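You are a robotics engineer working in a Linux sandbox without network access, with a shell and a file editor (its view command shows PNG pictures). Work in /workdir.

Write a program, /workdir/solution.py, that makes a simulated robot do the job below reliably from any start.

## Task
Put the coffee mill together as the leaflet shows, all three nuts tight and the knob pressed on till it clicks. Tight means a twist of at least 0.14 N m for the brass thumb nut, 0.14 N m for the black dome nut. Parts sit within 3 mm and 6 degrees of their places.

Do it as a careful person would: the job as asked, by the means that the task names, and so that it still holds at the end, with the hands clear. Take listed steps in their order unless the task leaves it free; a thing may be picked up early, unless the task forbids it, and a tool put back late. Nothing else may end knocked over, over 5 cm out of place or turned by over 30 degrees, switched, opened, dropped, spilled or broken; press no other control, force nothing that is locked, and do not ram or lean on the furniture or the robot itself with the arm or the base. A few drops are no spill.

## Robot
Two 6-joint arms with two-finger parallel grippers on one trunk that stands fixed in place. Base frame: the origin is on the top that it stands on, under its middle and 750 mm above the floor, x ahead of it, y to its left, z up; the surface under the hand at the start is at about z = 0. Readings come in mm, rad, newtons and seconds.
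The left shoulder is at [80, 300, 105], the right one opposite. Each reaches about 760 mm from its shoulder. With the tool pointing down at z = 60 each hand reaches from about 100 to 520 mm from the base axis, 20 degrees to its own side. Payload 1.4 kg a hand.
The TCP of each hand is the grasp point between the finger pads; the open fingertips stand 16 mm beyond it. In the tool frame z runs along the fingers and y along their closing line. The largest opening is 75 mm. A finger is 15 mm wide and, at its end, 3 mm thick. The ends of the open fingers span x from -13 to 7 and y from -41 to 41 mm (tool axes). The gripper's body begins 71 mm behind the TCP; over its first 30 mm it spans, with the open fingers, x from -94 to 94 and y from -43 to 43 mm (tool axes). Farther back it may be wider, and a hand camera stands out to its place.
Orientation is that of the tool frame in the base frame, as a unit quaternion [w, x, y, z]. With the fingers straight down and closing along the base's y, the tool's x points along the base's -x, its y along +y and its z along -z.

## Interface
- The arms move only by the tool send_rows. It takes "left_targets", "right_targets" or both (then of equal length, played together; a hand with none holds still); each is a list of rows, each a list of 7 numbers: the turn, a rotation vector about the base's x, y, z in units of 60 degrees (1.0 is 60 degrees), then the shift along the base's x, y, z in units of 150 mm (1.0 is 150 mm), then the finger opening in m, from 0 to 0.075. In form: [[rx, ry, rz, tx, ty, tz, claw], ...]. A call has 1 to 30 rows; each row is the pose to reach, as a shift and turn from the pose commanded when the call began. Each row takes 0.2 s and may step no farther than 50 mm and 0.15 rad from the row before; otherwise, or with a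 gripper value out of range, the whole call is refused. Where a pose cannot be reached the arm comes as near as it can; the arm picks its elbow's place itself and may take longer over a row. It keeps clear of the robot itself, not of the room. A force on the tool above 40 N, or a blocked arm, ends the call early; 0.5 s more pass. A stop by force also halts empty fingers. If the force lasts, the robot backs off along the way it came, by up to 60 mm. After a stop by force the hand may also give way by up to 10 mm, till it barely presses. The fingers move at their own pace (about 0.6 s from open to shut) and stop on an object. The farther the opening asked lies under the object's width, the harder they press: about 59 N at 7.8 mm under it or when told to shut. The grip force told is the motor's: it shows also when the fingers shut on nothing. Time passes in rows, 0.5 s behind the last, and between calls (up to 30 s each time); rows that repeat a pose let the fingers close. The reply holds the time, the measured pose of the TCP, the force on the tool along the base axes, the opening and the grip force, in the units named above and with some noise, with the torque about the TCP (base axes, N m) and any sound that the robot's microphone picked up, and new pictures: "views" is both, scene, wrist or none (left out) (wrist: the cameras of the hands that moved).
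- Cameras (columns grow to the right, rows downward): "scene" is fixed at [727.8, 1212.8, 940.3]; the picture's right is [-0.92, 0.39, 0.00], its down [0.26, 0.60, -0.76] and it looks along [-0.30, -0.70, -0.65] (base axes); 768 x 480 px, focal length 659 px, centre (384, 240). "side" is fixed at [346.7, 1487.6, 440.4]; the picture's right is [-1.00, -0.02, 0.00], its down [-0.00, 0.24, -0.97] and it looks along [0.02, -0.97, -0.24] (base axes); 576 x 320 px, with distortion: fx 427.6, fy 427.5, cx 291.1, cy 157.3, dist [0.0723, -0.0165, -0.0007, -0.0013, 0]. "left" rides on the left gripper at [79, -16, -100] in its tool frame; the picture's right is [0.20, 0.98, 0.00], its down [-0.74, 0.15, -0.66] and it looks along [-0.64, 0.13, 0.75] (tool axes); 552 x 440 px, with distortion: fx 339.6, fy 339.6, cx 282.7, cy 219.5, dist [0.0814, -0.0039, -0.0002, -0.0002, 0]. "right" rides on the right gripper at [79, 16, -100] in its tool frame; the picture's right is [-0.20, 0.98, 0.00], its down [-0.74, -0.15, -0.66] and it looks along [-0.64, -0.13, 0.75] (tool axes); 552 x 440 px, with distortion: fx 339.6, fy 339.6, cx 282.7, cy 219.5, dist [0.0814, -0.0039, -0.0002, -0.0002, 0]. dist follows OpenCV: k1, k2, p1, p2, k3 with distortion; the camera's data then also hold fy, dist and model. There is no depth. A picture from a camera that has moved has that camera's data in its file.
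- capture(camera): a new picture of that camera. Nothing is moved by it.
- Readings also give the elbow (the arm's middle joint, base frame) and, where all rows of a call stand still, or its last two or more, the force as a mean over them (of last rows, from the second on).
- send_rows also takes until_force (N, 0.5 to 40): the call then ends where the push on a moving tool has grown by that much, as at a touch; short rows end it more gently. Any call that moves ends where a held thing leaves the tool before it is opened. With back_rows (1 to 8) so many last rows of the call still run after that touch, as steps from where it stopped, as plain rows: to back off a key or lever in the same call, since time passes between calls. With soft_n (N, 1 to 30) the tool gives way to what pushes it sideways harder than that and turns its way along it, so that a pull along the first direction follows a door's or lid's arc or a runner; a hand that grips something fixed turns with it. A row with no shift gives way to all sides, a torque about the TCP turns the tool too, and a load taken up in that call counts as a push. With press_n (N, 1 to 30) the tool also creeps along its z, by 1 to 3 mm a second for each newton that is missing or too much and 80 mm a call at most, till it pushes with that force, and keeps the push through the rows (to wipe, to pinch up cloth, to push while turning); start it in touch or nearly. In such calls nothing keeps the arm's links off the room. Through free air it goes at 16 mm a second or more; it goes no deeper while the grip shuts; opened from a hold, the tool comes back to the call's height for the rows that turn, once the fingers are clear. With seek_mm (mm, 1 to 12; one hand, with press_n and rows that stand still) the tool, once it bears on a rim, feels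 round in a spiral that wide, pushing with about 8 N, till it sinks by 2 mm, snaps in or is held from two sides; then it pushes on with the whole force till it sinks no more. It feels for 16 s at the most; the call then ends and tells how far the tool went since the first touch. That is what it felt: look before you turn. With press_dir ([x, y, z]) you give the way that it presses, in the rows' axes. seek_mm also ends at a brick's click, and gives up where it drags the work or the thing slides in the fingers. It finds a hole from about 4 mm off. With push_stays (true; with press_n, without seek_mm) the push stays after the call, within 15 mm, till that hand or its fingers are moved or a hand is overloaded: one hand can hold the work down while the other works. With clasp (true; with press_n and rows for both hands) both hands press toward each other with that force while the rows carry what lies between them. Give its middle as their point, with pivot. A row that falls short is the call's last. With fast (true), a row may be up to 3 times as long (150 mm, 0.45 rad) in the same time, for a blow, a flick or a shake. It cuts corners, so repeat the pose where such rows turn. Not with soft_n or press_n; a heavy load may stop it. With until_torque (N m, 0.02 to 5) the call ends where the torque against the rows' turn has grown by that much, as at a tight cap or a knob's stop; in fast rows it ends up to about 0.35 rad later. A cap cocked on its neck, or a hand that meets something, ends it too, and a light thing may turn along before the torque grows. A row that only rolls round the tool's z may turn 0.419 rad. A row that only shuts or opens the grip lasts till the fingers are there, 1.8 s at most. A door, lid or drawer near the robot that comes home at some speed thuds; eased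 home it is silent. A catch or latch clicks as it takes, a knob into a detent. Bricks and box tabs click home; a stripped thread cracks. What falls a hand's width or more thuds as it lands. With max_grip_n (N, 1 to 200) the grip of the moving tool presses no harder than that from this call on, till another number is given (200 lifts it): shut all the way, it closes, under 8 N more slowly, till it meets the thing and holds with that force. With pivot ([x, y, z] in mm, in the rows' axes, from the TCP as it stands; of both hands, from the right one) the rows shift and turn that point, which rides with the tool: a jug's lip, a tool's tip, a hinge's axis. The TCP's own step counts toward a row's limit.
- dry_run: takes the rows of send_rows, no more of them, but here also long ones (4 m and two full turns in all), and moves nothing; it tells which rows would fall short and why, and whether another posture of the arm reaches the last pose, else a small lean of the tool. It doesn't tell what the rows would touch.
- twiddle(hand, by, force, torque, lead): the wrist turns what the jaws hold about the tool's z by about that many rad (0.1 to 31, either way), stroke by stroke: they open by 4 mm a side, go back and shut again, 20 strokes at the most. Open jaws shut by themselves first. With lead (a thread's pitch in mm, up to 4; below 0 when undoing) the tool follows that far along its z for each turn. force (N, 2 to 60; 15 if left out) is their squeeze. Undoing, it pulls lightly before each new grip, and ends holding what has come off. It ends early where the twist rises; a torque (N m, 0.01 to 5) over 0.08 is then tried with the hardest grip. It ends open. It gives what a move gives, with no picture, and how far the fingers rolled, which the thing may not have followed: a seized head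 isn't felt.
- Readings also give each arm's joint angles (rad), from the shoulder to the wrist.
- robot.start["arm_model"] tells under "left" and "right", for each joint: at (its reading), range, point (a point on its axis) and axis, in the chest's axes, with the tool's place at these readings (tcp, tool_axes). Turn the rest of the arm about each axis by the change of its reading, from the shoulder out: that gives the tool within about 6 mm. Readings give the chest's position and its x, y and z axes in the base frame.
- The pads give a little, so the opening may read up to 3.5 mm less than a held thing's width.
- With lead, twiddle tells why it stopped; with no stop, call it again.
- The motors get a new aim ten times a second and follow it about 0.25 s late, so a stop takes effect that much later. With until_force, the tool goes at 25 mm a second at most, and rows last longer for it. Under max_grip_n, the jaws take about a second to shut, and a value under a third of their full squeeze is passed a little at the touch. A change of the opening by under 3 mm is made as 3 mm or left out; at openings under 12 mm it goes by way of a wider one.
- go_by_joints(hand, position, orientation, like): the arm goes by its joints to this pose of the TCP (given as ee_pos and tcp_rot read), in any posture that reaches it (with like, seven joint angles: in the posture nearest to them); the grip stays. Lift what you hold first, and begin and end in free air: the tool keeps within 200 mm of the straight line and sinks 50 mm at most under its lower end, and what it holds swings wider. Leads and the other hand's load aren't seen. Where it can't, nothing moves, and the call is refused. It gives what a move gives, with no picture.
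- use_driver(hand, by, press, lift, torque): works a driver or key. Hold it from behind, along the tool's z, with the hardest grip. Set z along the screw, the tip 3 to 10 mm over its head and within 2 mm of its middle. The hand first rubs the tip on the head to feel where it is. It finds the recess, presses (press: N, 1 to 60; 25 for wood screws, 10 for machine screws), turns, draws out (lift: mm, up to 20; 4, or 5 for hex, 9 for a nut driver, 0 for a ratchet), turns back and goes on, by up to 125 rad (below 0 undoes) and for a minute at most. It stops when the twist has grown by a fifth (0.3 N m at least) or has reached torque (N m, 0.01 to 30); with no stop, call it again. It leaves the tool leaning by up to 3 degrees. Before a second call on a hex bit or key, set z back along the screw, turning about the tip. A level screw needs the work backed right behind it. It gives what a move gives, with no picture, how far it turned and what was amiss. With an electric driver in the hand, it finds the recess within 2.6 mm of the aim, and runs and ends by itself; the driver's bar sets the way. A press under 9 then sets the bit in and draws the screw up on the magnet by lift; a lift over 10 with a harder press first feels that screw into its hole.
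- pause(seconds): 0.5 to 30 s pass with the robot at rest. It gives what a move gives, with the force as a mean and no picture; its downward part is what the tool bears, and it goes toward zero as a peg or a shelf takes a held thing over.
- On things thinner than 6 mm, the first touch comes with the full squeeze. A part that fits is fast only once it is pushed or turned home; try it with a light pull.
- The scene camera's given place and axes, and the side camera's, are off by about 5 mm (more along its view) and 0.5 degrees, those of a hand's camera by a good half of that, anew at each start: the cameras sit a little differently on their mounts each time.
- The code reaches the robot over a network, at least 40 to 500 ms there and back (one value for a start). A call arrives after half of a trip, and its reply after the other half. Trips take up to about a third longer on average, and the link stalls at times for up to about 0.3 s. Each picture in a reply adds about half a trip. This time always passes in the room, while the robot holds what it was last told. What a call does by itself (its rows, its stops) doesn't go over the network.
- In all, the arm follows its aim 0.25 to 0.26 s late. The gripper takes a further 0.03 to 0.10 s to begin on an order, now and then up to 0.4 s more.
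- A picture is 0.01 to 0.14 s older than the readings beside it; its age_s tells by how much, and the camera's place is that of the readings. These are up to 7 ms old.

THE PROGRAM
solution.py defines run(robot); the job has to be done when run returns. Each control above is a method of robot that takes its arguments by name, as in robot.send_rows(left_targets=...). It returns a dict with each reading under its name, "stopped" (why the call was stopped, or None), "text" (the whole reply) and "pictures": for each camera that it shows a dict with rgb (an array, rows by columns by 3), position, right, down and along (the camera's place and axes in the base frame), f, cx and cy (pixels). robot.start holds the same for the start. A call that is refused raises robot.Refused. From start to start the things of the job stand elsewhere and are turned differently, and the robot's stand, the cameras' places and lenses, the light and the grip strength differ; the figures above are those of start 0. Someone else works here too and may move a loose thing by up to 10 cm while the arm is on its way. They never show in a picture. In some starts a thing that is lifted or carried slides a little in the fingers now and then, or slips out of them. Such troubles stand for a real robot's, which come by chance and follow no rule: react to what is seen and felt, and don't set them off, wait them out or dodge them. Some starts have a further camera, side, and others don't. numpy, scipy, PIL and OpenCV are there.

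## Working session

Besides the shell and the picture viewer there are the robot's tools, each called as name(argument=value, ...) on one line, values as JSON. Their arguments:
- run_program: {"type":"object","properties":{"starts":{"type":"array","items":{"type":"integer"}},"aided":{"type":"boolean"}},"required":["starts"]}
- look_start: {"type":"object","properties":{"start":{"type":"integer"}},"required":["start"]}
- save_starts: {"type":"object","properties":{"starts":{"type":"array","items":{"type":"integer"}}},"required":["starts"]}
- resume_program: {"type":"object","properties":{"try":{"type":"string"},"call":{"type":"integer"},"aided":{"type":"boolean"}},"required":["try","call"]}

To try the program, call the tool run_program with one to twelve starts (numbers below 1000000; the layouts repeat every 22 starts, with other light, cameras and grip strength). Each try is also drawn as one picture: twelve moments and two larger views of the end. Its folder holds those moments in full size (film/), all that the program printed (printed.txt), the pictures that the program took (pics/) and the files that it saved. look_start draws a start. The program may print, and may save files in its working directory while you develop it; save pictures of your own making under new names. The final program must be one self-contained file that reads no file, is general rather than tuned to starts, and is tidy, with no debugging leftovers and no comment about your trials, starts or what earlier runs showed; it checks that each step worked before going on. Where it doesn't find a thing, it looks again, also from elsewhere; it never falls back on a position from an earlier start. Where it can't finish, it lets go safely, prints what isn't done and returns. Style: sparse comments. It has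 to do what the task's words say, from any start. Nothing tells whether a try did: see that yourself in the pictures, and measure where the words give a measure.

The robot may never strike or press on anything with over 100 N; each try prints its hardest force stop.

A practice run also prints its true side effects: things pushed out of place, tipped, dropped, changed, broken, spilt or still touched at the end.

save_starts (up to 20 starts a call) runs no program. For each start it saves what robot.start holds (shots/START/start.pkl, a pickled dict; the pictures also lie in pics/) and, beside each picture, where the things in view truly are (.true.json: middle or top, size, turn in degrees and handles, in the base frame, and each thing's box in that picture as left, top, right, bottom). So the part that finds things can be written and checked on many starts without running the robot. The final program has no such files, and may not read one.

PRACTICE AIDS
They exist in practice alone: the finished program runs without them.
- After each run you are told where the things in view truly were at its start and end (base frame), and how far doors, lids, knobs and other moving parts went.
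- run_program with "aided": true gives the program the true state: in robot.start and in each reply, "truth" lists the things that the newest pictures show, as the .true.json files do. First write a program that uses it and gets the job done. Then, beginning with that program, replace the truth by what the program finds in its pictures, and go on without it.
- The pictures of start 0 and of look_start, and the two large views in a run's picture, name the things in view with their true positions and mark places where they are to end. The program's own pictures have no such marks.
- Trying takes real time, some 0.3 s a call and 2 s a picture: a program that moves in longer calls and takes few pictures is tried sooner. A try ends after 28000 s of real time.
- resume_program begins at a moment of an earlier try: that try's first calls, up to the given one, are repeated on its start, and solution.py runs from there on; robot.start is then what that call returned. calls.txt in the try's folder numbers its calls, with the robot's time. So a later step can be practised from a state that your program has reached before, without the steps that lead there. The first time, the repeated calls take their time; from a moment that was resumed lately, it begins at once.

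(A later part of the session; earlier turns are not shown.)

```bash
cd /workdir; cat src/90_job.py
```

```text
# ---------------------------------------------------------------- the job

WEIGHT = 13.0
DROOP = turned(np.eye(4), vec(0, 12.5 * DEG, 0), vec(19.5, 0, 0))


class Job:
    def __init__(self, robot):
        self.world = World(robot)
        self.planner, self.finder, self.undo = Planner(self.world), Finder(self.world), {}
        self.troubles, self.surveyed, self.pointings = 0, False, 0

    # ------------------------------------------------------------ taking and putting down

    def grasp(self, move):
        """Shut the fingers on a thing as planned. False if it isn't where it was thought to be."""
        world, arm, thing, hold, G = self.world, move.arm, move.thing, move.hold, move.G
        was, rise = thing.T, self.planner.rise(thing)
        world.open(arm, hold.opening + 4 * (hold.shut == 0))
        world.travel(arm, arm.nearest(lifted(was @ G, rise), 10))
        if not world.check(arm, thing) or norm(thing.middle - apply(was, thing.solid.middle)) > 15:
            return False
        path, others = [arm.nearest(lifted(thing.T @ G, h), 2) for h in (15, 0)], world.obstacles(skip=[thing])
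        if any(q is None for q in path) or world.room(arm, path, hold.opening, None, others, -2) < -2:
            return False
        arm.opening = hold.opening
        arm.line(lifted(thing.T @ G, min(rise, 22)))
        if not world.look(arm, thing)[thing]:
            world.rise(arm, rise)
            thing.lose(thing.middle)
            return False
        arm.line(lifted(thing.T @ G, 1), 6)
        world.look(arm, thing)
        arm.settle(thing.T @ G, 0.8)
        arm.jaws(hold.shut)
        if abs(arm.width + 1.5 * (1 if hold.shut == 0 else -1) - hold.width) < 4:
            return True
        self.planner.whim += 0.5
        arm.jaws(hold.opening)
        world.rise(arm, rise)
        return False

    def take(self, move):
        world, arm, thing, rise = self.world, move.arm, move.thing, self.planner.rise(move.thing)
        if not self.grasp(move):
            return False
        origin = self.undo[thing].goal if thing.on(world["body"]) and thing in self.undo else thing.T
        self.undo[thing] = Move(arm, thing, move.hold, move.G, thing.T if thing.name == "body" else origin)
        world.attach(arm, thing, apply(move.G, PAD))
        start, arm.load, arm.heard = arm.T, WEIGHT * (thing.name == "body"), ""
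        if not arm.line(lifted(start, rise), 8, 15):
            raise Stuck(f"the {thing.name} is held fast")
        world.watch(arm)
        return True

    def put(self, move):
        """Set the held thing down on the table at the move's goal."""
        world, arm, thing = self.world, move.arm, move.thing

        def tool(height):
            return lifted(move.goal @ inv(thing.node.T), height)

        if thing.name != "body":
            world.travel(arm, arm.nearest(tool(RISE), 15))
        world.look(arm, *world.near(move.goal[:3, 3]))
        arm.line(tool(8), 10, 15)
        for depth in (3, 8):
            arm.line(tool(-depth), 5, 10)
            if thing.T[2, 3] - move.goal[2, 3] > 1.5 - depth:
                break
        self.let_go(arm, move.hold.opening, None)
        world.rise(arm, RISE)
        world.check(arm, thing)

    def let_go(self, arm, opening, parent):
        thing, arm.held, arm.load = arm.held, None, 0.0
        arm.follow([arm.q], 8)
        if parent:
            thing.hang(parent, spread(1.0, 2.0))
        else:
            thing.lay(thing.T, 2)
        arm.jaws(opening)

    def shift(self, move):
        if self.take(move):
            self.put(move)

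    def fetch(self, thing):
        """Get a part into a hand that can fit it; it may have to be brought nearer, turned or freed first."""
        for _ in range(10):
            self.finder.find_lost()
            move = self.planner.to_seat(thing)
            if move and self.take(move):
                return move
            if not move:
                self.rearrange(thing)
        raise Stuck(f"the {thing.name} could not be taken")

    def rearrange(self, thing):
        planner = self.planner
        move = planner.to_spot(thing) or planner.to_clear(thing, planner.can_take)
        if move or not self.nudge(thing):
            move = move or planner.to_clear(thing, planner.nudging)
            if not move:
                raise Stuck(f"the {thing.name} is out of reach")
            self.shift(move)

    def nudge(self, thing):
        """Push or draw a thing over the table. False if there is no way to."""
        world, was, plan = self.world, thing.middle, self.planner.nudging(thing)
        if not plan:
            return False
        arm, width, T, push = plan
        if not arm.held:
            world.open(arm, width)
        world.travel(arm, arm.nearest(lifted(T, RISE), 10))
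        if world.check(arm, thing) and norm(thing.middle - was) < 15:
            T = shifted(T, (thing.middle - was) * (1, 1, 0))
            arm.line(lifted(T, RISE), within=12)
            arm.load = -1.5
            arm.line(T, 8, 12)
            arm.line(shifted(T, push), 7, 12)
            arm.load = 0.0
            world.rise(arm, RISE + 10)
            thing.lose(thing.middle + push / 2)
        return True

    def draw_in(self):
        """Use the spindle, while it is in the hand, as a hook for what lies beyond the fingers' reach."""
        for _ in range(6):
            far = [t for t in self.planner.loose() if self.planner.remoteness(t.middle) > 735]
            if not any(map(self.nudge, far)):
                return
            self.finder.find_lost()

    # ------------------------------------------------------------ the steps

    def place_body(self, body):
        planner = self.planner
        if any(t.parent is body for t in self.world.things.values()):
            planner.site, body.done = body.T, True
            return
        moved = np.array([planner.choose_site()])
        for _ in range(10):
            self.finder.find_lost()
            blockers = [thing for thing, blocks, _ in planner.in_the_way(planner.site[None], moved) if blocks[0]]
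            if blockers:
                self.rearrange(blockers[0])
                continue
            if moved[0]:
                move = planner.to_site(planner.site)
                if not move:
                    break
                if not self.take(move):
                    continue
                move.arm.follow(move.path, 16)
                self.put(move)
                if not body.known or norm(twist(planner.site, body.T) * (1, 1, 1, 150, 150, 150)) > 30:
                    break
            planner.site, body.done = body.T, True
            return
        raise Stuck("the body could not be set in a good place")

    def insert(self, thing):
        """Fetch a part and bring it into its seat; it is still held."""
        move = self.fetch(thing)
        if thing.name == "spindle":
            self.draw_in()
        for _ in range(2):
            fitting = Fitting(self.world, move)
            if fitting.lower() or thing.name == "knob" and fitting.snapped():
                return move, fitting
            fitting.withdraw()
        raise Stuck(f"the {thing.name} does not go in")

    def release(self, move, fitting, height):
        """Let go of a part, which then comes to rest at this height in its seat."""
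        thing, seat = move.thing, fitting.seat
        place = move.goal @ seat.frame @ flat(0, 0, fitting.turn, height) @ inv(seat.frame)
        if thing.name == "crank":
            place = place @ DROOP
        self.let_go(move.arm, move.hold.opening, fitting.parent)
        thing.put(place, spread((0.6, 0.6, 0.4), (0.5, 0.5, 2)), fitting.parent, LOOSE.get(thing.name, spread(1.0, 2.0)))
        self.world.rise(move.arm, 28)
        self.world.watch(move.arm, fitting.parent)

    def seated(self, arm, thing):
        """Whether the camera shows a part in its seat; a crank that isn't screwed down yet droops."""
        if not self.world.check(arm, thing):
            return False
        seat, T, droops = SEATS[thing.name], thing.node.T, thing.name == "crank"
        miss = seat.frame[:3, :3].T @ (T[:3, 3] - seat.place)
        return abs(miss[2] - 3.3 * droops) < 2.4 and norm(miss[:2]) < 2.8 and tilt_of(T) < (16 if droops else 4) * DEG

    def fit(self, thing):
        if thing.parent is self.world[SEATS[thing.name].parent]:
            arm = self.finder.approach(thing.middle, unit(thing.middle * (1, 1, 0)) - 1.5 * UP, 170, [thing])
            thing.done = bool(arm) and self.seated(arm, thing)
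        if not thing.done:
            move, fitting = self.insert(thing)
            self.release(move, fitting, 0.0)
            thing.done = self.seated(move.arm, thing)

    def fit_drawer(self, drawer):
        world, seat = self.world, SEATS["drawer"]
        if drawer.parent is None:
            move, fitting = self.insert(drawer)
            self.release(move, fitting, fitting.offset()[2])
        for beyond in (12, 30, 55):
            arm, poses = self.planner.pushing(drawer)
            world.open(arm, 0)
            world.travel(arm, arm.nearest(poses[0]))
            if not world.check(arm, drawer):
                return
            arm, poses = self.planner.pushing(drawer, arm)
            arm.line(poses[1])
            arm.line(poses[2], 8)
            arm.play([arm.q + arm.yielded(arm.q, world["body"].T[:3, 1] * beyond / 3, (0, 0, 8))], 8)
            gap = (arm.T[:3, 3] - poses[2][:3, 3]) @ -world["body"].T[:3, 1]
            drawer.put(pose(np.add(seat.place, (0, -max(gap, 0), 0))), spread((1, 3, 0.3), 1), world["body"], spread(2, 2))
            arm.line(shifted(poses[2], world["body"].T[:3, 1] * -(max(gap, 0) + 10)), 10)
            world.rise(arm, RISE)
            world.watch(arm, world["body"])
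            if self.seated(arm, drawer):
                drawer.done = True
                return

    def take_on(self, nut):
        """Bring open fingers down round a nut, ready to turn it."""
        world, dome = self.world, nut.name == "dome"
        obstacles = world.obstacles(skip=[nut, world["crank"]] if dome else [nut])
        crank = yaw_of(world["crank"].T) if dome and not nut.fast else None
        plan = self.planner.turning(nut, world["body"].T, obstacles, crank)
        if not plan:
            raise Stuck(f"there is no room to turn the {nut.name}")
        turning = Turning(world, nut, *plan[1:])
        turning.enter()
        return turning

    def fit_nut(self, nut):
        """Screw a nut on. The spindle would spin with the dome nut, so the other hand bars the crank's way."""
        world, seat, crank = self.world, SEATS[nut.name], self.world["crank"]
        if nut.parent is None:
            move, fitting = self.insert(nut)
            self.release(move, fitting, seat.rest)
        turning = self.take_on(nut)
        helper = world.other(turning.arm)
        if turning.post:
            world.open(helper, 0)
            world.travel(helper, helper.nearest(turning.post[0]), False)
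            world.watch(helper, world["hopper"])
            helper.line(turning.post[1])
            crank.lose(crank.middle)
        tight = turning.tighten()
        nut.put(pose(seat.place), spread((0.4, 0.4, 0.3), 0.5), nut.parent, spread((1, 1, 4), 2))
        turning.leave()
        if turning.post:
            helper.line(turning.post[0], 8, 20)
            world.park(helper)
        nut.fast = nut.done = self.seated(turning.arm, nut) and tight

    def swing_crank(self):
        """Turn the crank by its nut to where the leaflet has it."""
        world, crank = self.world, self.world["crank"]
        for _ in range(3):
            if abs(self.crank_error()) < 6 * DEG:
                return
            turning = self.take_on(world["dome"])
            turn = self.crank_error()
            try:
                turning.turn_by(turn)
            finally:
                crank.lose(crank.middle)
            turning.leave()
            self.finder.find_lost()

    def fit_knob(self, knob):
        if knob.parent is None:
            self.swing_crank()
            move, fitting = self.insert(knob)
        else:
            move = self.grip([knob.T])
            move.goal, move.arm.heard = flat(*SEATS["knob"].place[:2], yaw_of(knob.node.T), SEATS["knob"].place[2]), ""
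            self.world.attach(move.arm, knob, apply(move.G, PAD))
            fitting = Fitting(self.world, move)
        try:
            fitting.press()
        finally:
            knob.fast |= fitting.snapped()
            if move.arm.holds and (knob.fast or fitting.offset()[2] < fitting.seat.clear):
                self.release(move, fitting, 0.0 if knob.fast else fitting.offset()[2])
        knob.done = self.seated(move.arm, knob) and knob.fast

    def grip(self, way):
        """Shut the fingers on the knob where it is, in a grip that can follow these poses."""
        ways = np.array([[way[-1], lifted(way[-1], 28)]])
        move = self.planner.choose(self.world["knob"], way[-1:], ways, np.zeros(1), SEATS["knob"])
        if not move or not self.grasp(move):
            raise Stuck("the knob could not be gripped")
        return move

    def crank_error(self):
        return wrap(yaw_of(self.world["body"].T) - yaw_of(self.world["crank"].T))

    def point_crank(self):
        """Lead the crank round by its knob, toward where the leaflet has it."""
        world, knob = self.world, self.world["knob"]
        turn, axis = np.clip(self.crank_error(), -30 * DEG, 30 * DEG), world["spindle"].T[:3, 3]
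        way = [shifted(knob.T, apply(turned(np.eye(4), UP * a, axis), knob.middle) - knob.middle)
               for a in np.linspace(0, turn, 4)[1:]]
        move = self.grip(way)
        arm, G = move.arm, inv(knob.T) @ move.arm.T
        for T in way:
            arm.line(T @ G, 6)
        arm.settle(way[-1] @ G, 1.0, counts=(1, 1, 0))
        arm.jaws(move.hold.opening)
        world.spin(bearing(apply(arm.T @ inv(G), knob.solid.middle) - axis))
        world.rise(arm, 28)
        world.check(arm, world["crank"])

    # ------------------------------------------------------------ the whole

    def put_back(self, move):
        if move.thing.name == "spindle" and tilt_of(move.goal) < 20 * DEG:
            move = Move(move.arm, move.thing, move.hold, move.G, inv(self.world["block"].T) @ move.goal)
            fitting = Fitting(self.world, move, STAND)
            fitting.lower()
            self.release(move, fitting, 0.0)
        else:
            self.put(move)

    def recover(self):
        """Empty the hands and take them out of the way."""
        world = self.world
        for arm in sorted(world.arms, key=lambda a: a.T[2, 3]):
            thing, arm.load = arm.held, WEIGHT * (arm.held is world["body"])
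            if thing and not arm.holds:
                arm.held, arm.load = None, 0.0
                thing.lose(thing.middle)
            elif thing:
                world.rise(arm, 30)
                self.put_back(self.undo[thing])
            elif arm.width > 5 and arm.squeeze > 5:
                arm.jaws(arm.width + 12)
            if norm((arm.q - arm.rest) * LEVER) > 30:
                world.rise(arm, RISE)
        for arm in world.arms:
            world.park(arm)

    def advance(self):
        """Do the first step that is still open. False if there is none."""
        world = self.world
        self.finder.find_lost()
        thing = next((world[name] for name in ("body", *SEATS) if not world[name].done), None)
        if thing:
            steps = {"body": self.place_body, "drawer": self.fit_drawer, "nut": self.fit_nut, "dome": self.fit_nut,
                     "knob": self.fit_knob}
            steps.get(thing.kind, self.fit)(thing)
            if not thing.done:
                raise Stuck(f"the {thing.name} is not in its place")
        elif abs(self.crank_error()) > (1.5 + self.pointings / 2) * DEG and self.pointings < 8:
            self.pointings += 1
            self.point_crank()
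        else:
            return False
        return True

    def attempt(self, action):
        """Whether an action went through."""
        try:
            action()
            return True
        except (Stuck, self.world.robot.Refused) as trouble:
            print(trouble)
            return False

    def work(self):
        if any(arm.held for arm in self.world.arms):
            self.recover()
        if not self.surveyed:
            self.finder.survey()
            self.surveyed = True
        while self.advance():
            self.troubles, self.planner.whim = 0, 0.0

    def run(self):
        for arm in self.world.arms:
            self.attempt(lambda: self.world.wake(arm))
        for _ in range(20):
            if self.attempt(self.work) or self.troubles > 4:
                break
            self.troubles += 1
            self.planner.whim += 0.5
            self.attempt(self.recover)
        for _ in range(3):
            if self.attempt(self.recover):
                break
        missing = [name for name in SEATS if not (self.world[name].done and self.world[name].known)]
        print("Not in place: " + ", ".join(missing) if missing else "The mill is put together.")


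def run(robot):
    Job(robot).run()
```

```bash
cd /workdir; cat src/50_arm.py src/40_belief.py
```

```text
# ---------------------------------------------------------------- the arms

DOWN = np.diag([-1.0, 1.0, -1.0])
UPPER, FORE, CROOK = 264.03, math.hypot(244.98, 60.03), math.atan2(60.03, 244.98)
FLANGE = pose((-44, 0, -166.3), DOWN)
STIFFNESS = vec(80, 80, 80, 10.5, 10.5, 10) * 1000
FRICTION = vec(2, 3, 4, 4, 4, 5) / 1000
LEVER = vec(350, 350, 350, 240, 170, 90)
WANDER = about((0, 0, -80), spread(0.9, 0.25))
FREE = np.inf
RAISED = vec(0, -0.42, 1.3, 1.4, 0, 0)


class Stuck(Exception):
    """A step could not be done."""


def links(q):
    a, b, c, d = rz(q[0]), ry(q[1]), ry(q[2] - PI / 2), ry(q[3] - PI / 2)
    return [pose(a[:, 0] * 20, a), pose(b[:, 2] * UPPER, b), pose(c @ (244.98, 0, 60.03), c), pose(d[:, 2] * -74, d),
            pose(R=rx(q[4])), pose(R=rz(q[5])) @ FLANGE]


def sag_terms(q):
    """Rows of: link, axis and how much of each unknown sag this posture brings about."""
    lean, fore = q[1] + q[2] + q[3] - PI, math.sin(q[1] + q[2] - CROOK)
    return [(0, 2, q[0]), (1, 1, math.sin(q[1])), (1, 1, fore), (2, 1, fore), (3, 1, math.sin(lean)),
            (4, 0, math.cos(lean) * math.sin(q[4]))]


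def hand_turn(heading, lean=0.0, bank=0.0):
    """Tool axes for fingers that point down, leant forward along the heading and banked across it."""
    return rz(heading) @ ry(-lean) @ rz(bank) @ DOWN


def quaternion_turn(q):
    return Rotation.from_quat(np.roll(q, -1)).as_matrix()


class Arm:
    """One arm. Joint values q are as read; poses are where the tool truly is believed to be."""

    def __init__(self, robot, name, belief):
        self.robot, self.name, self.belief = robot, name, belief
        self.side = 1 if name == "left" else -1
        start = robot.start
        model = start["arm_model"][name]
        self.base = pose(np.add(start["chest position"], [*model["point"][0][:2], 0]).round())
        self.lo, self.hi = np.sort([self.from_readings(v) for v in np.transpose(model["range"])], 0)
        self.lo[2] = CROOK + 0.12
        self.errors = [belief.add(spread(mm, deg)) for mm, deg in (
            ((7, 7, 3), (0.5, 0.8, 1.3)), ((4, 1, 2), (0.3, 1.3, 0.3)), (2, (0.3, 1.3, 0.3)),
            ((3, 1, 2), (0.3, 2.2, 0.3)), (1.5, (2.2, 0.3, 0.3)), (1, (0.3, 0.3, 2.2)), ((1.5, 1.5, 3), 0.3))]
        self.sag = belief.add(spread(vec(0.25, 0.6, 0.5) * DEG, (0.5, 0.6, 0.6)))
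        self.wander = belief.add(WANDER)
        self.read(start)
        self.aim, self.bias, self.visited, self.opening = self.q, np.zeros(6), self.q, OPEN
        self.held, self.held_width, self.load, self.heard = None, 0.0, 0.0, ""
        self.rest = RAISED + vec(1.1 if name == "left" else -0.5, 0, 0, 0, 0, 0)
        mount = inv(self.forward(self.q)) @ Picture(start["pictures"][name]).given
        self.mount = belief.add(spread((1.9, 1.9, 3.5), 0.35), mount)

    def from_readings(self, j):
        return vec(-self.side * j[0], j[1], j[3], j[4], self.side * (j[5] - PI / 2), self.side * j[6])

    def read(self, reply):
        q = self.from_readings(reply[self.name + "_joint angles"])
        J = self.jacobian(q)[:3]
        miss = np.subtract(reply[self.name + "_ee_pos"], self.forward(q)[:3, 3])
        self.q = q + J.T @ np.linalg.solve(J @ J.T + 1e4 * np.eye(3), miss)
        self.width, self.squeeze = reply[self.name + "_width"], reply[self.name + "_grip_force"]
        self.force = np.array(reply.get(self.name + "_mean force", reply[self.name + "_force"]))
        self.torque = np.array(reply[self.name + "_torque"])

    def frames(self, q, corrected=False):
        T, out = self.base, []
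        bend = np.zeros((7, 3))
        if corrected:
            for (link, axis, share), size in zip(sag_terms(q), self.sag.total):
                bend[link, axis] += share * size
        for k, link in enumerate(links(q) + [np.eye(4)]):
            if corrected:
                T = T @ self.errors[k].T @ pose(R=rot(bend[k])) if k < 5 else T @ self.errors[k].T
            out.append(T)
            T = T @ link
        return out

    def forward(self, q):
        return self.frames(q)[-1]

    def jacobian(self, q, point=None):
        frames = np.array(self.frames(q))
        axes = frames[range(6), :3, (2, 1, 1, 1, 0, 2)]
        point = frames[-1, :3, 3] if point is None else point
        return np.vstack([np.cross(axes, point - frames[:6, :3, 3]).T, axes.T])

    def backward(self, T):
        """Joint values of the flawless arm for a pose, or for an array of poses."""
        M = T[..., :3, :3] * (-1, 1, -1)
        x, y, z = np.moveaxis(T[..., :3, 3] + M @ (44, 0, 166.3) - self.base[:3, 3], -1, 0)
        swing = np.arctan2(y, x)
        c, s = np.cos(swing)[..., None], np.sin(swing)[..., None]
        ahead, across = c * M[..., 0, :] + s * M[..., 1, :], c * M[..., 1, :] - s * M[..., 0, :]
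        lean = np.arctan2(ahead[..., 2], M[..., 2, 2])
        x, z = np.hypot(x, y) - 20 + 74 * np.sin(lean), z + 74 * np.cos(lean)
        far = np.clip(np.hypot(x, z), 60, UPPER + FORE - 1e-3)
        shoulder = np.arctan2(x, z) - np.arccos((UPPER ** 2 + far ** 2 - FORE ** 2) / (2 * UPPER * far))
        elbow = PI + CROOK - np.arccos((UPPER ** 2 + FORE ** 2 - far ** 2) / (2 * UPPER * FORE))
        return np.stack([swing, shoulder, elbow, lean + PI - shoulder - elbow,
                         -np.arcsin(np.clip(across[..., 2], -1, 1)), np.arctan2(across[..., 0], across[..., 1])], -1)

    def leeway(self, q):
        """How far the joints are from their limits, and the wrist from passing over the base."""
        fore = q[..., 1] + q[..., 2]
        out = UPPER * np.sin(q[..., 1]) + FORE * np.sin(fore - CROOK) + 74 * np.sin(fore + q[..., 3])
        return np.minimum(np.minimum(q - self.lo, self.hi - q).min(-1), (out - 20) / 250)

    def strain(self, q):
        """How awkward a posture is; infinite near the joints' limits."""
        leeway = self.leeway(q)
        cost = 0.15 * q[..., 5] ** 2 + 0.6 * q[..., 4] ** 2 + 0.04 / np.maximum(leeway, 0.01)
        return np.where(leeway > 0.04, cost, np.inf)

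    def place(self, q):
        return self.frames(q, True)[-1] @ self.wander.T

    def solve(self, T, margin=0.02):
        """The joint values that bring the tool to T, or None."""
        guess = T
        for n in range(3):
            q = self.backward(guess)
            if self.leeway(q) < margin - (0.2, 0.02, 0)[n]:
                return None
            if n < 2:
                guess = T @ inv(self.place(q)) @ self.forward(q)
        return q

    def nearest(self, T, within=6.0):
        """The joint values that bring the tool to T, or else within so many mm of it; or None."""
        q, limits = self.solve(T, 0.005), (self.lo + 0.006, self.hi - 0.006)
        if q is not None:
            return q
        best = least_squares(lambda v: twist(self.place(v), T) * (1, 1, 1, 80, 80, 80),
                             np.clip(self.backward(T), *limits), bounds=limits, max_nfev=15)
        return best.x if norm(best.fun) < within else None

    def tool(self):
        moved = norm((self.q - self.visited) * LEVER)
        self.belief.fade(self.wander, math.exp(-moved / 700), WANDER)
        self.visited = self.q
        frames = self.frames(self.q, True)
        U, back = Uncertain(frames[-1]), inv(frames[-1])
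        for node, T in zip(self.errors, frames):
            U.J[:, node.at] = adjoint(back @ T)
        for k, (link, axis, share) in enumerate(sag_terms(self.q)):
            U.J[:, self.sag.at.start + k] = share * U.J[:, self.errors[link].at.start + 3 + axis]
        return U @ self.wander.value()

    def camera(self):
        return self.tool() @ self.mount.value()

    @property
    def T(self):
        return self.place(self.q)

    def rows(self, aims, openings=None):
        rows, origin = [], self.forward(self.aim)
        for q, opening in zip(aims, openings or [self.opening] * len(aims)):
            T = self.forward(q)
            turn, shift = rotvec(T[:3, :3] @ origin[:3, :3].T) / (60 * DEG), (T[:3, 3] - origin[:3, 3]) / 150
            rows.append([*map(float, turn), *map(float, shift), opening / 1000])
        return {self.name + "_targets": rows}

    def allowed(self, path, opening):
        """Whether the robot's own check lets the arm through these joint values, coming from above."""
        top = RAISED + path[0] * (1, 0, 0, 0, 0, 1)
        aims = [*np.linspace(self.aim, top, 6)[1:], *np.linspace(top, path[0], 5)[1:], *path[1:]]
        return "meet" not in self.robot.dry_run(**self.rows(aims, [min(opening + 8, OPEN)] * len(aims)))["text"]

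    def send(self, aims, openings=None, **options):
        """Play joint aims as rows. False if the call ended early."""
        aims = [np.clip(q, self.lo + 0.004, self.hi - 0.004) for q in aims]
        reply = self.robot.send_rows(**self.rows(aims, openings), **options)
        self.read(reply)
        self.aim, self.opening = aims[-1], openings[-1] if openings else self.opening
        self.heard += reply["text"]
        whole = not reply["stopped"] and "out of reach" not in reply["text"]
        if not whole:
            self.anchor(self.q + self.lead(self.q))
        if self.held and not self.holds:
            raise Stuck(f"the {self.held.name} slipped out of the fingers")
        return whole

    @property
    def holds(self):
        return bool(self.held) and abs(self.width - self.held_width) < min(5, 0.6 * self.held_width)

    def anchor(self, q):
        """Go to joint values by an absolute command, so that the aim is known exactly."""
        q = np.clip(q, self.lo + 0.01, self.hi - 0.01)
        T = self.forward(q)
        like = [-self.side * q[0], q[1], 0, q[2], q[3], self.side * q[4] + PI / 2, self.side * q[5]]
        turn = np.roll(Rotation.from_matrix(T[:3, :3]).as_quat(), 1)
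        try:
            self.read(self.robot.go_by_joints(hand=self.name, position=T[:3, 3].tolist(), orientation=turn.tolist(),
                                              like=[float(v) for v in like]))
            self.aim = q
        except self.robot.Refused:
            self.aim = self.q

    def play(self, aims, pace=40.0, **options):
        """Go through joint aims, at most `pace` mm a row."""
        rows, q = [], self.aim
        for goal in aims:
            n = max(1, math.ceil(norm((goal - q) * LEVER) / (1.5 * pace)))
            while True:
                way = [q + (goal - q) * k / n for k in range(n + 1)]
                poses = [self.forward(v) for v in way]
                steps = np.array([twist(a, b) for a, b in zip(poses, poses[1:])])
                worst = max(np.linalg.norm(steps[:, :3], axis=1).max() / pace,
                            np.linalg.norm(steps[:, 3:], axis=1).max() / min(0.14, 0.04 + pace / 100))
                if worst <= 1:
                    break
                n = max(n + 1, math.ceil(n * worst))
            rows, q = rows + way[1:], goal
        rows.append(rows[-1])
        return all(self.send(rows[k:k + 30], **options) for k in range(0, len(rows), 30))

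    def lead(self, q):
        """How far the aim must lead the joints to bear the load."""
        return self.bias + (self.jacobian(q)[2] * self.load / STIFFNESS if self.load else 0)

    def follow(self, path, pace=40.0, **options):
        """Go through joint values, aiming past each by what friction and load hold back."""
        aims = [b + self.lead(b) + FRICTION * np.tanh((b - a) / 0.002) for a, b in zip([self.q] + path, path)]
        return self.play(aims, pace, **options)

    def straight(self, start, goal, gap, within):
        """Joint values along the straight way between two poses, or None."""
        w = rotvec(goal[:3, :3] @ start[:3, :3].T)
        d = goal[:3, 3] - start[:3, 3]
        n = max(1, math.ceil(max(norm(d), 150 * norm(w)) / gap))
        path = []
        for k in range(1, n + 1):
            path.append(self.nearest(pose(start[:3, 3] + d * k / n, rot(w * k / n) @ start[:3, :3]), within))
            if path[-1] is None:
                return None
        return path

    def line(self, goal, pace=12.0, within=6.0):
        path = self.straight(self.T, goal, max(pace, 6.0) * 0.95, within)
        if path is None:
            raise Stuck(f"the {self.name} hand cannot reach")
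        return self.follow(path, pace)

    def miss(self, goal, point):
        return apply(goal, point) - apply(self.T, point)

    def settle(self, goal, within=0.5, point=(0, 0, 10), tries=3, counts=(1, 1, 1)):
        """Nudge the aim till a point of the tool is where the goal has it, along the axes that count."""
        for _ in range(tries):
            q = self.nearest(goal, 3)
            if q is None or norm(self.miss(goal, point) * counts) < within and norm(twist(self.T, goal)[3:]) < 0.02:
                return
            error = np.clip(q - self.q, -0.03, 0.03)
            lead = np.clip(self.aim - self.q, -0.05, 0.05)
            wanted = self.bias + 0.7 * FRICTION * np.tanh(error / 0.001)
            lead = np.where((wanted - lead) * error > 0, wanted, lead)
            if not self.play([self.q + lead + 0.8 * error]):
                return
            self.bias = np.clip(self.bias + 0.15 * (self.aim - self.q - self.bias), -0.03, 0.03)

    def yielded(self, q, force, point):
        """How far the aim must lead the joints to press with this force at a point of the tool."""
        return force @ self.jacobian(q, apply(self.forward(q), point))[:3] / STIFFNESS

    def jaws(self, opening, force=200):
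        self.send([self.aim] * 4, [float(min(max(opening, 0.0), OPEN))] * 4, max_grip_n=force)


# ---------------------------------------------------------------- what is believed, and how surely

NODES = 44


def surprise(cov, miss, info, pull):
    """How unlikely a measurement is that misses a pose of this covariance by a twist."""
    g = pull + info @ miss
    return float(g @ np.linalg.pinv(info + info @ cov @ info, 1e-12, True) @ g)


class Uncertain:
    """A pose together with how it depends on the errors of all nodes."""

    def __init__(self, T, J=None):
        self.T, self.J = T, np.zeros((6, 6 * NODES)) if J is None else J

    def __matmul__(self, other):
        if isinstance(other, Uncertain):
            return Uncertain(self.T @ other.T, adjoint(inv(other.T)) @ self.J + other.J)
        return Uncertain(self.T @ other, adjoint(inv(other)) @ self.J)

    def inverse(self):
        return Uncertain(inv(self.T), -adjoint(self.T) @ self.J)


class Node:
    def __init__(self, index):
        self.at, self.T, self.total = slice(6 * index, 6 * index + 6), np.eye(4), np.zeros(6)

    def value(self):
        U = Uncertain(self.T)
        U.J[:, self.at] = np.eye(6)
        return U


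class Belief:
    """A Kalman filter over poses: the links of both arms, the cameras and all things."""

    def __init__(self):
        self.nodes, self.cov = [], np.zeros((6 * NODES, 6 * NODES))

    def add(self, cov, T=None):
        node = Node(len(self.nodes))
        self.nodes.append(node)
        self.reset(node, node.T if T is None else T, cov)
        return node

    def reset(self, node, T, cov):
        self.assign(node, Uncertain(T))
        self.loosen(node, cov)

    def assign(self, node, U):
        rows = U.J @ self.cov
        node.T, self.cov[node.at], self.cov[:, node.at] = U.T, rows, rows.T
        self.cov[node.at, node.at] = rows @ U.J.T

    def loosen(self, node, cov):
        self.cov[node.at, node.at] += cov

    def fade(self, node, keep, cov):
        U = node.value()
        self.assign(node, Uncertain(step(np.eye(4), keep * twist(np.eye(4), node.T)), keep * U.J))
        self.loosen(node, (1 - keep ** 2) * cov)

    def spread(self, U):
        return U.J @ self.cov @ U.J.T

    def update(self, U, T, info, pull=0.0):
        """Take in that U was measured as T, with this information matrix."""
        across = self.cov @ U.J.T
        gain = across @ np.linalg.inv(np.eye(6) + info @ U.J @ across)
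        change = gain @ (pull + info @ twist(U.T, T))
        self.cov -= gain @ info @ across.T
        self.cov = (self.cov + self.cov.T) / 2
        for node in self.nodes:
            node.T, node.total = step(node.T, change[node.at]), node.total + change[node.at]

    def tell(self, U, T, mm, deg):
        self.update(U, T, np.diag(1 / np.diag(spread(mm, deg))))
```

```bash
cd /workdir; cat src/60_world.py
```

```text
# ---------------------------------------------------------------- the table and what is on it

SEEN = 0.56
ON_TABLE = spread((3, 3, 0.1), (0.1, 0.1, 3))
SKIN = finger_skin()
MAST = 52.0
MAST_LINE = vec(0, 0, 70), vec(-162, 0, 540)
GAZES = [rx(0.29) @ ry(aside) for aside in (0, 0.22, -0.22, 0.42, -0.42)]
MIDWAY = vec(0, -0.18, 1.5, 1.33, 0, 0)


class Thing:
    """A part, or the easel. Its pose counts from its parent: an arm, another thing or the table (None)."""

    def __init__(self, belief, name, solid):
        self.belief, self.name, self.kind, self.solid = belief, name, name.split()[0], solid
        self.node, self.parent, self.known, self.done = belief.add(ON_TABLE), None, False, False
        self.slack, self.hint, self.fast = ON_TABLE, None, False
        self.height = solid.hi[2] + 14 * (name == "spindle")
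        self.skin = solid.P[np.unique(np.round(solid.P / 6), axis=0, return_index=True)[1]]

    def tool(self):
        return self.node.value() if self.parent is None else self.parent.tool() @ self.node.value()

    @property
    def T(self):
        return self.node.T if self.parent is None else self.parent.T @ self.node.T

    @property
    def middle(self):
        return apply(self.T, self.solid.middle)

    @property
    def top(self):
        return apply(self.T, self.solid.hull)[:, 2].max()

    def hang(self, parent, slack):
        U = self.tool()
        self.belief.assign(self.node, U if parent is None else parent.tool().inverse() @ U)
        self.parent, self.slack = parent, slack

    def put(self, T, cov, parent=None, slack=ON_TABLE):
        self.belief.reset(self.node, T, cov)
        self.parent, self.slack, self.known = parent, slack, True

    def lay(self, T, mm):
        """Note that it lies on the table about as T has it."""
        T = self.solid.resting(*apply(T, self.solid.middle)[:2], self.solid.level(T))
        self.put(T, self.solid.sliding(T, mm, 4), None, self.solid.sliding(T, 3, 4))
        self.done = False

    def lose(self, near):
        self.hang(None, ON_TABLE)
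        self.known, self.hint = False, near

    @property
    def root(self):
        return self.parent.root if isinstance(self.parent, Thing) else self

    def on(self, other):
        return self is other or isinstance(self.parent, Thing) and self.parent.on(other)


def balls(arm, q, width):
    """Middles and radii of balls that cover an arm; the hand's come first, and their number."""
    frames = arm.frames(q, True)
    y, half = -17.0 * arm.side, max(32.0, width / 2 + 8)
    hand = [(a, b, -79, 19) for a in (-78, -55, -32, -10) for b in np.linspace(-half, half, 5)]
    hand += [(87, y, -107, 21), (50, y, -112, 10), (15, y, -118, 10), (-44, 0, -118, 32), (-44, 0, -160, 32)]
    fingers = [np.c_[(SKIN + (0, width / 2, 0)) * (1, s, 1), np.zeros(len(SKIN))] for s in (1, -1)]
    hand = np.vstack(fingers + [hand])
    shoulder, elbow, wrist = (frames[k][:3, 3] for k in (1, 2, 3))
    P = np.vstack([apply(frames[6] @ arm.wander.T, hand[:, :3]), apply(frames[4], [(45, 0, 0), (70, 0, 0), (0, 0, 38)]),
                   np.linspace(wrist, elbow, 6), np.linspace(elbow, shoulder, 6)[1:4]])
    return P, np.r_[hand[:, 3], 33, 33, 33, 38, [42] * 8], len(hand) + 2


def outer_balls(arm, q, width):
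    P, r, _ = balls(arm, q, width)
    some = (r > 0) | (np.arange(len(r)) % 5 == 0)
    return np.vstack([np.c_[P[some], np.maximum(r[some], 5)], [*arm.base[:3, 3], 60]])


def apart(a, b):
    return (cdist(a[:, :3], b[:, :3]) - a[:, 3:] - b[:, 3]).min()


def segment_distance(P, a, b):
    t = np.clip((P - a) @ (b - a) / ((b - a) @ (b - a)), 0, 1)
    return np.linalg.norm(P - a - t[:, None] * (b - a), axis=1)


def explore(arm, ends, free, rng):
    """Grow random trees of postures from both ends till they meet. Gives the way after the first end, or None."""
    trees = [[(q, [q])] for q in ends]

    def grow(tree, goal, most):
        q, way = min(tree, key=lambda node: norm((node[0] - goal) * LEVER))
        new = q + (goal - q) * min(1.0, most / (norm((goal - q) * LEVER) + 1e-6))
        if arm.leeway(new) > min(0.02, arm.leeway(q)) and free(q, new):
            tree.append((new, way + [new]))
            return True
        return False

    for n in range(900):
        tree, other = trees[n % 2], trees[1 - n % 2]
        goal = RAISED + (ends[0] + (ends[1] - ends[0]) * rng.random()) * (1, 0, 0, 0, 0, 1)
        goal = (goal if n % 6 < 4 else ends[n % 2]) + rng.normal(size=6) * 130 / LEVER
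        if grow(tree, goal, rng.uniform(30, 130)) and grow(other, tree[-1][0], np.inf):
            way = trees[0][-1][1] + trees[1][-1][1][-2::-1]
            for k in range(len(way) - 2, 0, -1):
                if norm((way[k + 1] - way[k - 1]) * LEVER) < 260 and free(way[k - 1], way[k + 1]):
                    del way[k]
            return way[1:]
    return None


class World:
    def __init__(self, robot):
        self.robot, self.belief, self.solids = robot, Belief(), kit()
        self.left, self.right = self.arms = [Arm(robot, name, self.belief) for name in ("left", "right")]
        names = ["easel", "body", "drawer", "hopper", "lid", "block", "spindle", "crank", "ring", "wheel", "knob",
                 "dome", "nut 1", "nut 2"]
        self.things = {name: Thing(self.belief, name, self.solids[name.split()[0]]) for name in names}
        self.scene = self.belief.add(spread((4, 4, 8), 0.5), Picture(robot.start["pictures"]["scene"]).given)
        self.fingers = [Solid([finger(s)], 2) for s in (1, -1)]
        self.slide = Solid([box(*SLIDE)], 8, 4)
        self.jaws = Solid([finger(1, OPEN), finger(-1, OPEN)], 1)
        self.jaws.keep_edges(self.jaws.P[:, 2] > np.where(self.jaws.P[:, 0] > 0, -48, -40))
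        self.rng, self.table = np.random.default_rng(1), None

    def __getitem__(self, name):
        return self.things[name]

    def other(self, arm):
        return self.right if arm is self.left else self.left

    # ------------------------------------------------------------ room to move

    def obstacles(self, arm=None, skip=()):
        """Solids and their poses; a fitted crank that has swung out of sight may be anywhere on its circle."""
        things = [t for t in self.things.values() if t not in skip and (arm is None or t.parent is not arm)]
        return [(t.solid, t.T) if t.known else (self.solids["sweep"], t.T) for t in things
                if t.known or t.done and t.name == "crank"]

    def floor(self):
        """The height up to which things may stand that haven't been found."""
        lost = [t for t in self.things.values() if not t.known and t.name != "easel"]
        riders = [t.top for t in self.things.values() if t.known and any(t.on(other) for other in lost)]
        return max([t.height for t in lost] + riders, default=0.0)

    def rooms(self, arm, path, width, load=None, obstacles=None, floor=None, alone=False):
        """For each posture, the least gap between the arm, with a load (thing, pose in the tool), and all else."""
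        points, own, post = [], [], arm.base[:3, 3]
        for q in path:
            P, r, hand = balls(arm, q, width)
            if load:
                extra = apply(arm.place(q) @ load[1], load[0].skin)
                P, r, hand = np.vstack([extra, P]), np.r_[np.zeros(len(extra)), r], hand + len(extra)
            own.append((np.minimum(segment_distance(P[:hand], post * (1, 1, 0), post) - 66,
                                   segment_distance(P[:hand], post, P[-4]) - 48) - r[:hand]).min())
            points.append(P)
        P, r = np.vstack(points), np.tile(r, len(path))
        gap = np.minimum(np.hypot(P[:, 0], P[:, 1]), segment_distance(P, *MAST_LINE)) - MAST
        floor, upper_arm = self.floor() if floor is None else floor, np.hypot(*(P - post).T[:2]) < 110
        gap = np.minimum(gap, P[:, 2] - np.where(upper_arm, min(floor, 120), floor))
        if self.table is not None:
            gap = np.minimum(gap, self.unknown(arm, P))
        other = self.other(arm)
        Q = outer_balls(other, other.rest if alone else other.q, other.width)
        near = np.all((P > Q[:, :3].min(0) - 150) & (P < Q[:, :3].max(0) + 150), 1)
        if near.any():
            gap[near] = np.minimum(gap[near], (cdist(P[near], Q[:, :3]) - Q[:, 3]).min(1) - 10)
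        for solid, T in self.obstacles(arm) if obstacles is None else obstacles:
            near = np.linalg.norm(P - apply(T, solid.middle), axis=1) - r < solid.radius + 40
            if near.any():
                gap[near] = np.minimum(gap[near], solid.distance(apply(inv(T), P[near])))
        return np.minimum((gap - r).reshape(len(path), -1).min(1), own)

    def unknown(self, arm, P):
        """How far points stay from where others' things may stand, beside ours, or a wall, behind the easel."""
        beyond, (x, y, _) = self.beyond_table(P), apply(inv(self["easel"].T), P).T
        wall = np.max([125 - y - 0.2 * np.abs(x), 45 - beyond, 262 - np.hypot(*(P - arm.base[:3, 3]).T[:2])], 0)
        return np.minimum(wall, np.maximum(170 - beyond, P[:, 2] - 135))

    def mark_table(self):
        """Take as the free table only what lies between the things that have been seen on it."""
        P = [apply(t.T, t.solid.hull)[:, :2] for t in self.things.values() if t.known]
        P += [circle(40, 8, *self.left.base[:2, 3]), circle(40)]
        self.table = ConvexHull(np.vstack(P + ([] if self.table is None else [self.table.points[self.table.vertices]])))

    def beyond_table(self, P):
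        return (P[..., :2] @ self.table.equations[:, :2].T + self.table.equations[:, 2]).max(-1)

    def room(self, *arguments, **options):
        return self.rooms(*arguments, **options).min()

    def carried(self, arm):
        return arm.held and (arm.held, arm.held.node.T)

    def route(self, arm, goal, roam=False):
        """Joint values to pass on the way to a goal; where the way is long, above all that is loose."""
        width, load, obstacles = max(arm.width, arm.opening), self.carried(arm), self.obstacles(arm)
        tops = [t.top for t in self.things.values() if t.known and not (t.done or t is arm.held or t.name == "easel")]
        height = np.clip(max(tops, default=0) + 16, 60, 135) if load else 135
        ends = np.array([arm.q, goal])
        have = self.rooms(arm, ends, width, load, obstacles) - 1.5

        def free(a, b):
            path = np.linspace(a, b, 2 + int(norm((b - a) * LEVER) / 18))
            need = np.minimum((have + slope * cdist(path * LEVER, ends * LEVER)).min(1), most)
            return np.all(self.rooms(arm, path, width, load, obstacles) > need)

        def raised(q):
            low, high = (v + q * (1, 0, 0, 0, 0, 1) for v in (MIDWAY, RAISED))
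            return [q + (low - q) * t for t in (0, 0.1, 0.2, 0.3, 0.45, 0.7)] + list(np.linspace(low, high, 4))

        def aloft(q):
            T = arm.place(q)
            P = apply(T, [(0, 0, TIP), (87, 0, -107)])
            lowest = apply(T @ load[1], load[0].skin)[:, 2].min() if load else np.inf
            return min(P[0, 2], P[1, 2] - 21, lowest) > height

        for slope, most in ((0.08, 20), (0.03, 12), (0, 5)):
            if norm((goal - arm.q) * LEVER) < 160 and free(arm.q, goal):
                return [goal]
            options = [[v for v in raised(q) if not roam and aloft(v) and free(q, v)] for q in ends]
            for (_, a), (_, b) in sorted(itertools.product(*map(enumerate, options)), key=lambda p: p[0][0] + p[1][0]):
                if free(a, b):
                    return [a, b, goal]
            way = explore(arm, ends, free, self.rng)
            if way:
                return way
        raise Stuck(f"no free way for the {arm.name} arm")

    def travel(self, arm, goal, alone=True):
        """Take the arm to joint values; the other arm first makes way unless both are at work."""
        if goal is None:
            raise Stuck(f"the {arm.name} hand cannot reach")
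        if alone:
            self.park(self.other(arm))
        for attempt in range(4):
            way = self.route(arm, goal, attempt > 1)
            whole = arm.follow([b for a, b in zip([arm.q] + way, way[:-1]) if norm(b - a) > 0.01] + [goal])
            if whole or norm((goal - arm.q) * LEVER) < 25:
                return
        raise Stuck(f"the {arm.name} arm is held up")

    def park(self, arm):
        if norm((arm.q - arm.rest) * LEVER) > 30:
            self.travel(arm, arm.rest, False)

    def open(self, arm, opening):
        """Set the empty fingers, once they are clear of everything."""
        for attempt in range(3):
            if min(self.room(arm, [arm.q], width) for width in np.linspace(arm.width, opening, 4)) > 5:
                break
            if attempt < 2:
                self.rise(arm, 25)
            else:
                self.park(arm)
        arm.jaws(opening)

    def rise(self, arm, height):
        """Lift the hand straight up, or as nearly so as the arm allows."""
        ways = (UP, unit(UP - arm.T[:3, 2]), -arm.T[:3, 2])
        for within, way, share in itertools.product((2, 12), ways, (1, 0.7)):
            path = arm.straight(arm.T, shifted(arm.T, way * height * share), 9, within)
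            if path:
                arm.follow(path, 10)
                return

    def attach(self, arm, thing, point):
        """Note that the fingers have shut on a point of a thing, which centres and squares it."""
        thing.hang(arm, about(point, spread(1.2, 2.5)))
        arm.held, arm.held_width = thing, arm.width
        T = thing.node.T
        at_point = inv(T) @ pose(apply(T, point))
        A = adjoint(at_point)
        self.belief.loosen(thing.node, A @ spread((0.4, 2, 0.3), (1.5, 0.5, 2)) @ A.T)
        U, axis = thing.node.value() @ at_point, T[:3, 2]
        square = pose(U.T[:3, 3] * (1, 0, 1), rot(np.cross(axis, unit(axis * (1, 0, 1)))))
        self.belief.tell(U, square, (FREE, 0.3, FREE), (1.0 if abs(axis[1]) < 0.2 else FREE, FREE, FREE))

    def spin(self, yaw):
        """Note that the spindle has been turned so that the crank points about this way."""
        node = self["spindle"].node
        node.T = node.T @ flat(0, 0, yaw - yaw_of(self["crank"].T))
        self.belief.loosen(node, spread(0.0, (0, 0, 10)))

    # ------------------------------------------------------------ looking

    def hands(self, camera, arm=None):
        """The grippers' parts as (solid, pose in the camera's axes, margin)."""
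        found = []
        for a in self.arms:
            grow, tool = (0.6 if a is arm else 12), inv(camera) @ a.T
            found += [(f, tool @ pose((0, s * a.width / 2, 0)), grow) for f, s in zip(self.fingers, (1, -1))]
            found.append((self.slide, tool, grow))
        return found

    def screens(self, camera, arm=None, skip=None):
        """All that may hide a thing."""
        return self.hands(camera, arm) + [(t.solid, inv(camera) @ t.T, -0.3 if t.parent or skip and skip.parent else 1.0)
                                          for t in self.things.values() if t.known and t is not skip]

    def measure(self, pic, camera, thing, arm=None, slack=None, need=SEEN):
        """Refine a thing's pose, and the camera's, on one picture. Gives the fit, or None."""
        slack = thing.slack if slack is None else slack
        U = camera().inverse() @ thing.tool()
        fit = locate(pic, thing.solid, U.T, self.belief.spread(U) + slack, self.screens(camera().T, arm, thing),
                     self.rng)
        if fit is None or fit.score < need * thing.solid.crisp:
            return None
        info, pull = fit.blunted()
        fit.moved = surprise(self.belief.spread(U), twist(U.T, fit.T), info, pull) > 18
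        if fit.moved:
            self.belief.loosen(thing.node, slack)
        self.belief.update(U, fit.T, info, pull)
        return fit

    def snap(self, arm):
        return Picture(self.robot.capture(camera=arm.name)["pictures"][arm.name])

    def sight(self, pic, arm, thing):
        """Measure a thing; where it isn't as expected, allow for a greater shift."""
        return (self.measure(pic, arm.camera, thing, arm) or
                self.measure(pic, arm.camera, thing, arm, 16 * thing.slack, SEEN + 0.08))

    def look(self, arm, *things, keen=()):
        """Take a picture and refine what the hand holds, then the given things, large ones first."""
        pic, things = self.snap(arm), sorted({*things, *keen} - {arm.held}, key=lambda t: (-t.solid.radius, t.name))
        fits = {arm.held: self.sight(pic, arm, arm.held)} if arm.held else {}
        for t in things:
            if t.known:
                fits[t] = self.sight(pic, arm, t) if t in keen else self.measure(pic, arm.camera, t, arm)
        return fits

    def near(self, point):
        return [t for t in self.things.values() if t.known and t.name != "easel" and not (t.done and t.name == "ring")
                and norm((t.middle - point) * (1, 1, 0.5)) < 130 + t.solid.radius]

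    def watch(self, arm, part=None, surely=False):
        """Look at what the hand holds and, with a part given, at all that is joined to that."""
        root = part and part.root
        joined = [t for t in self.things.values() if t.on(root) and not (t.name == "ring" and self["hopper"].done)]
        fits = self.look(arm, *joined, keen=[part] * surely)
        if surely:
            sought = root if part.name == "spindle" else part
            if not any(map(fits.get, joined if sought is root else [part])) and not self.check(arm, sought):
                raise Stuck(f"the {sought.name} is not where it was")

    def check(self, arm, thing):
        """Whether a thing is about where it was thought to be; if not, it counts as lost."""
        if self.look(arm, *self.near(thing.middle), keen=[thing]).get(thing):
            return True
        back, toward = arm.q, unit((thing.middle - arm.base[:3, 3]) * (1, 1, 0))
        riders = [t for t in self.things.values() if t.on(thing)]
        views = [self.vantage(arm, thing.middle, rz(side) @ toward - 1.2 * UP, 130 + thing.solid.radius, riders)
                 for side in (0.7, -0.7)]
        if thing.done and all(q is None for q in views):
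            return True
        for q in views:
            if q is not None:
                self.travel(arm, q, False)
                if self.look(arm, *self.near(thing.middle), keen=[thing]).get(thing):
                    self.travel(arm, back, False)
                    return True
        if thing.parent is self["block"]:
            thing.parent.lose(thing.parent.middle)
        thing.lose(thing.middle)
        return False

    def vantage(self, arm, point, wish, far=190.0, skip=()):
        """A posture from which the hand camera sees a point, looking as nearly along `wish` as it can."""
        n, noise = 30000, self.rng.normal
        ways = unit(unit(wish) + noise(size=(n, 3)) * self.rng.uniform(0, 0.7, (n, 1)))
        sides, times = unit(np.cross(ways, noise(size=(n, 3)))), 1 + np.abs(noise(0, 0.8, n))
        C = np.tile(np.eye(4), (n, 1, 1))
        C[:, :3] = np.stack([sides, np.cross(ways, sides), ways, point - ways * far * times[:, None]], 2)
        gaze = np.arange(n) % len(GAZES)
        T = C @ np.array([inv(arm.mount.T @ pose(R=R)) for R in GAZES])[gaze]
        cost = np.arccos(np.minimum(ways @ unit(wish), 1)) + 0.5 * times + 0.4 * T[:, 2, 2] + 0.2 * ((gaze + 1) // 2)
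        cost += 0.15 * arm.strain(arm.backward(T))
        obstacles, load, blinds = self.obstacles(arm), self.carried(arm), self.obstacles(arm, skip)
        cramped = np.linalg.norm(np.stack([C, T])[..., :2, 3] - arm.base[:2, 3], axis=2).min(0) < 110
        cost[cramped | (ways[:, 2] > -0.35) | (T[:, 2, 3] < self.floor() + 25)] = np.inf
        for k in np.argsort(cost)[:min(250, np.isfinite(cost).sum())]:
            before = blinds + ([(load[0].solid, T[k] @ load[1])] if load else [])
            if not any(solid.hides(apply(inv(at), [point]), apply(inv(at), C[k, :3, 3]))[0] for solid, at in before):
                q = arm.solve(T[k], 0.05)
                if q is not None and self.room(arm, [q], max(arm.width, arm.opening), load, obstacles) > 14:
                    return q
        return None

    def wake(self, arm):
        """Correct the hand camera's place by the outline of the open fingers, and lift the hand."""
        U, pic = arm.mount.value().inverse(), Picture(self.robot.start["pictures"][arm.name])
        fit = locate(pic, self.jaws, U.T, self.belief.spread(U) + spread(0.3, 0.1), (), self.rng)
        if fit and fit.score > 0.6:
            self.belief.update(U, fit.T, *fit.blunted())
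        arm.anchor(arm.q)
        arm.follow([arm.q + (0, -0.15, -0.09, 0, 0, 0), RAISED + arm.q * (1, 0, 0, 0, 0, 0)])
```

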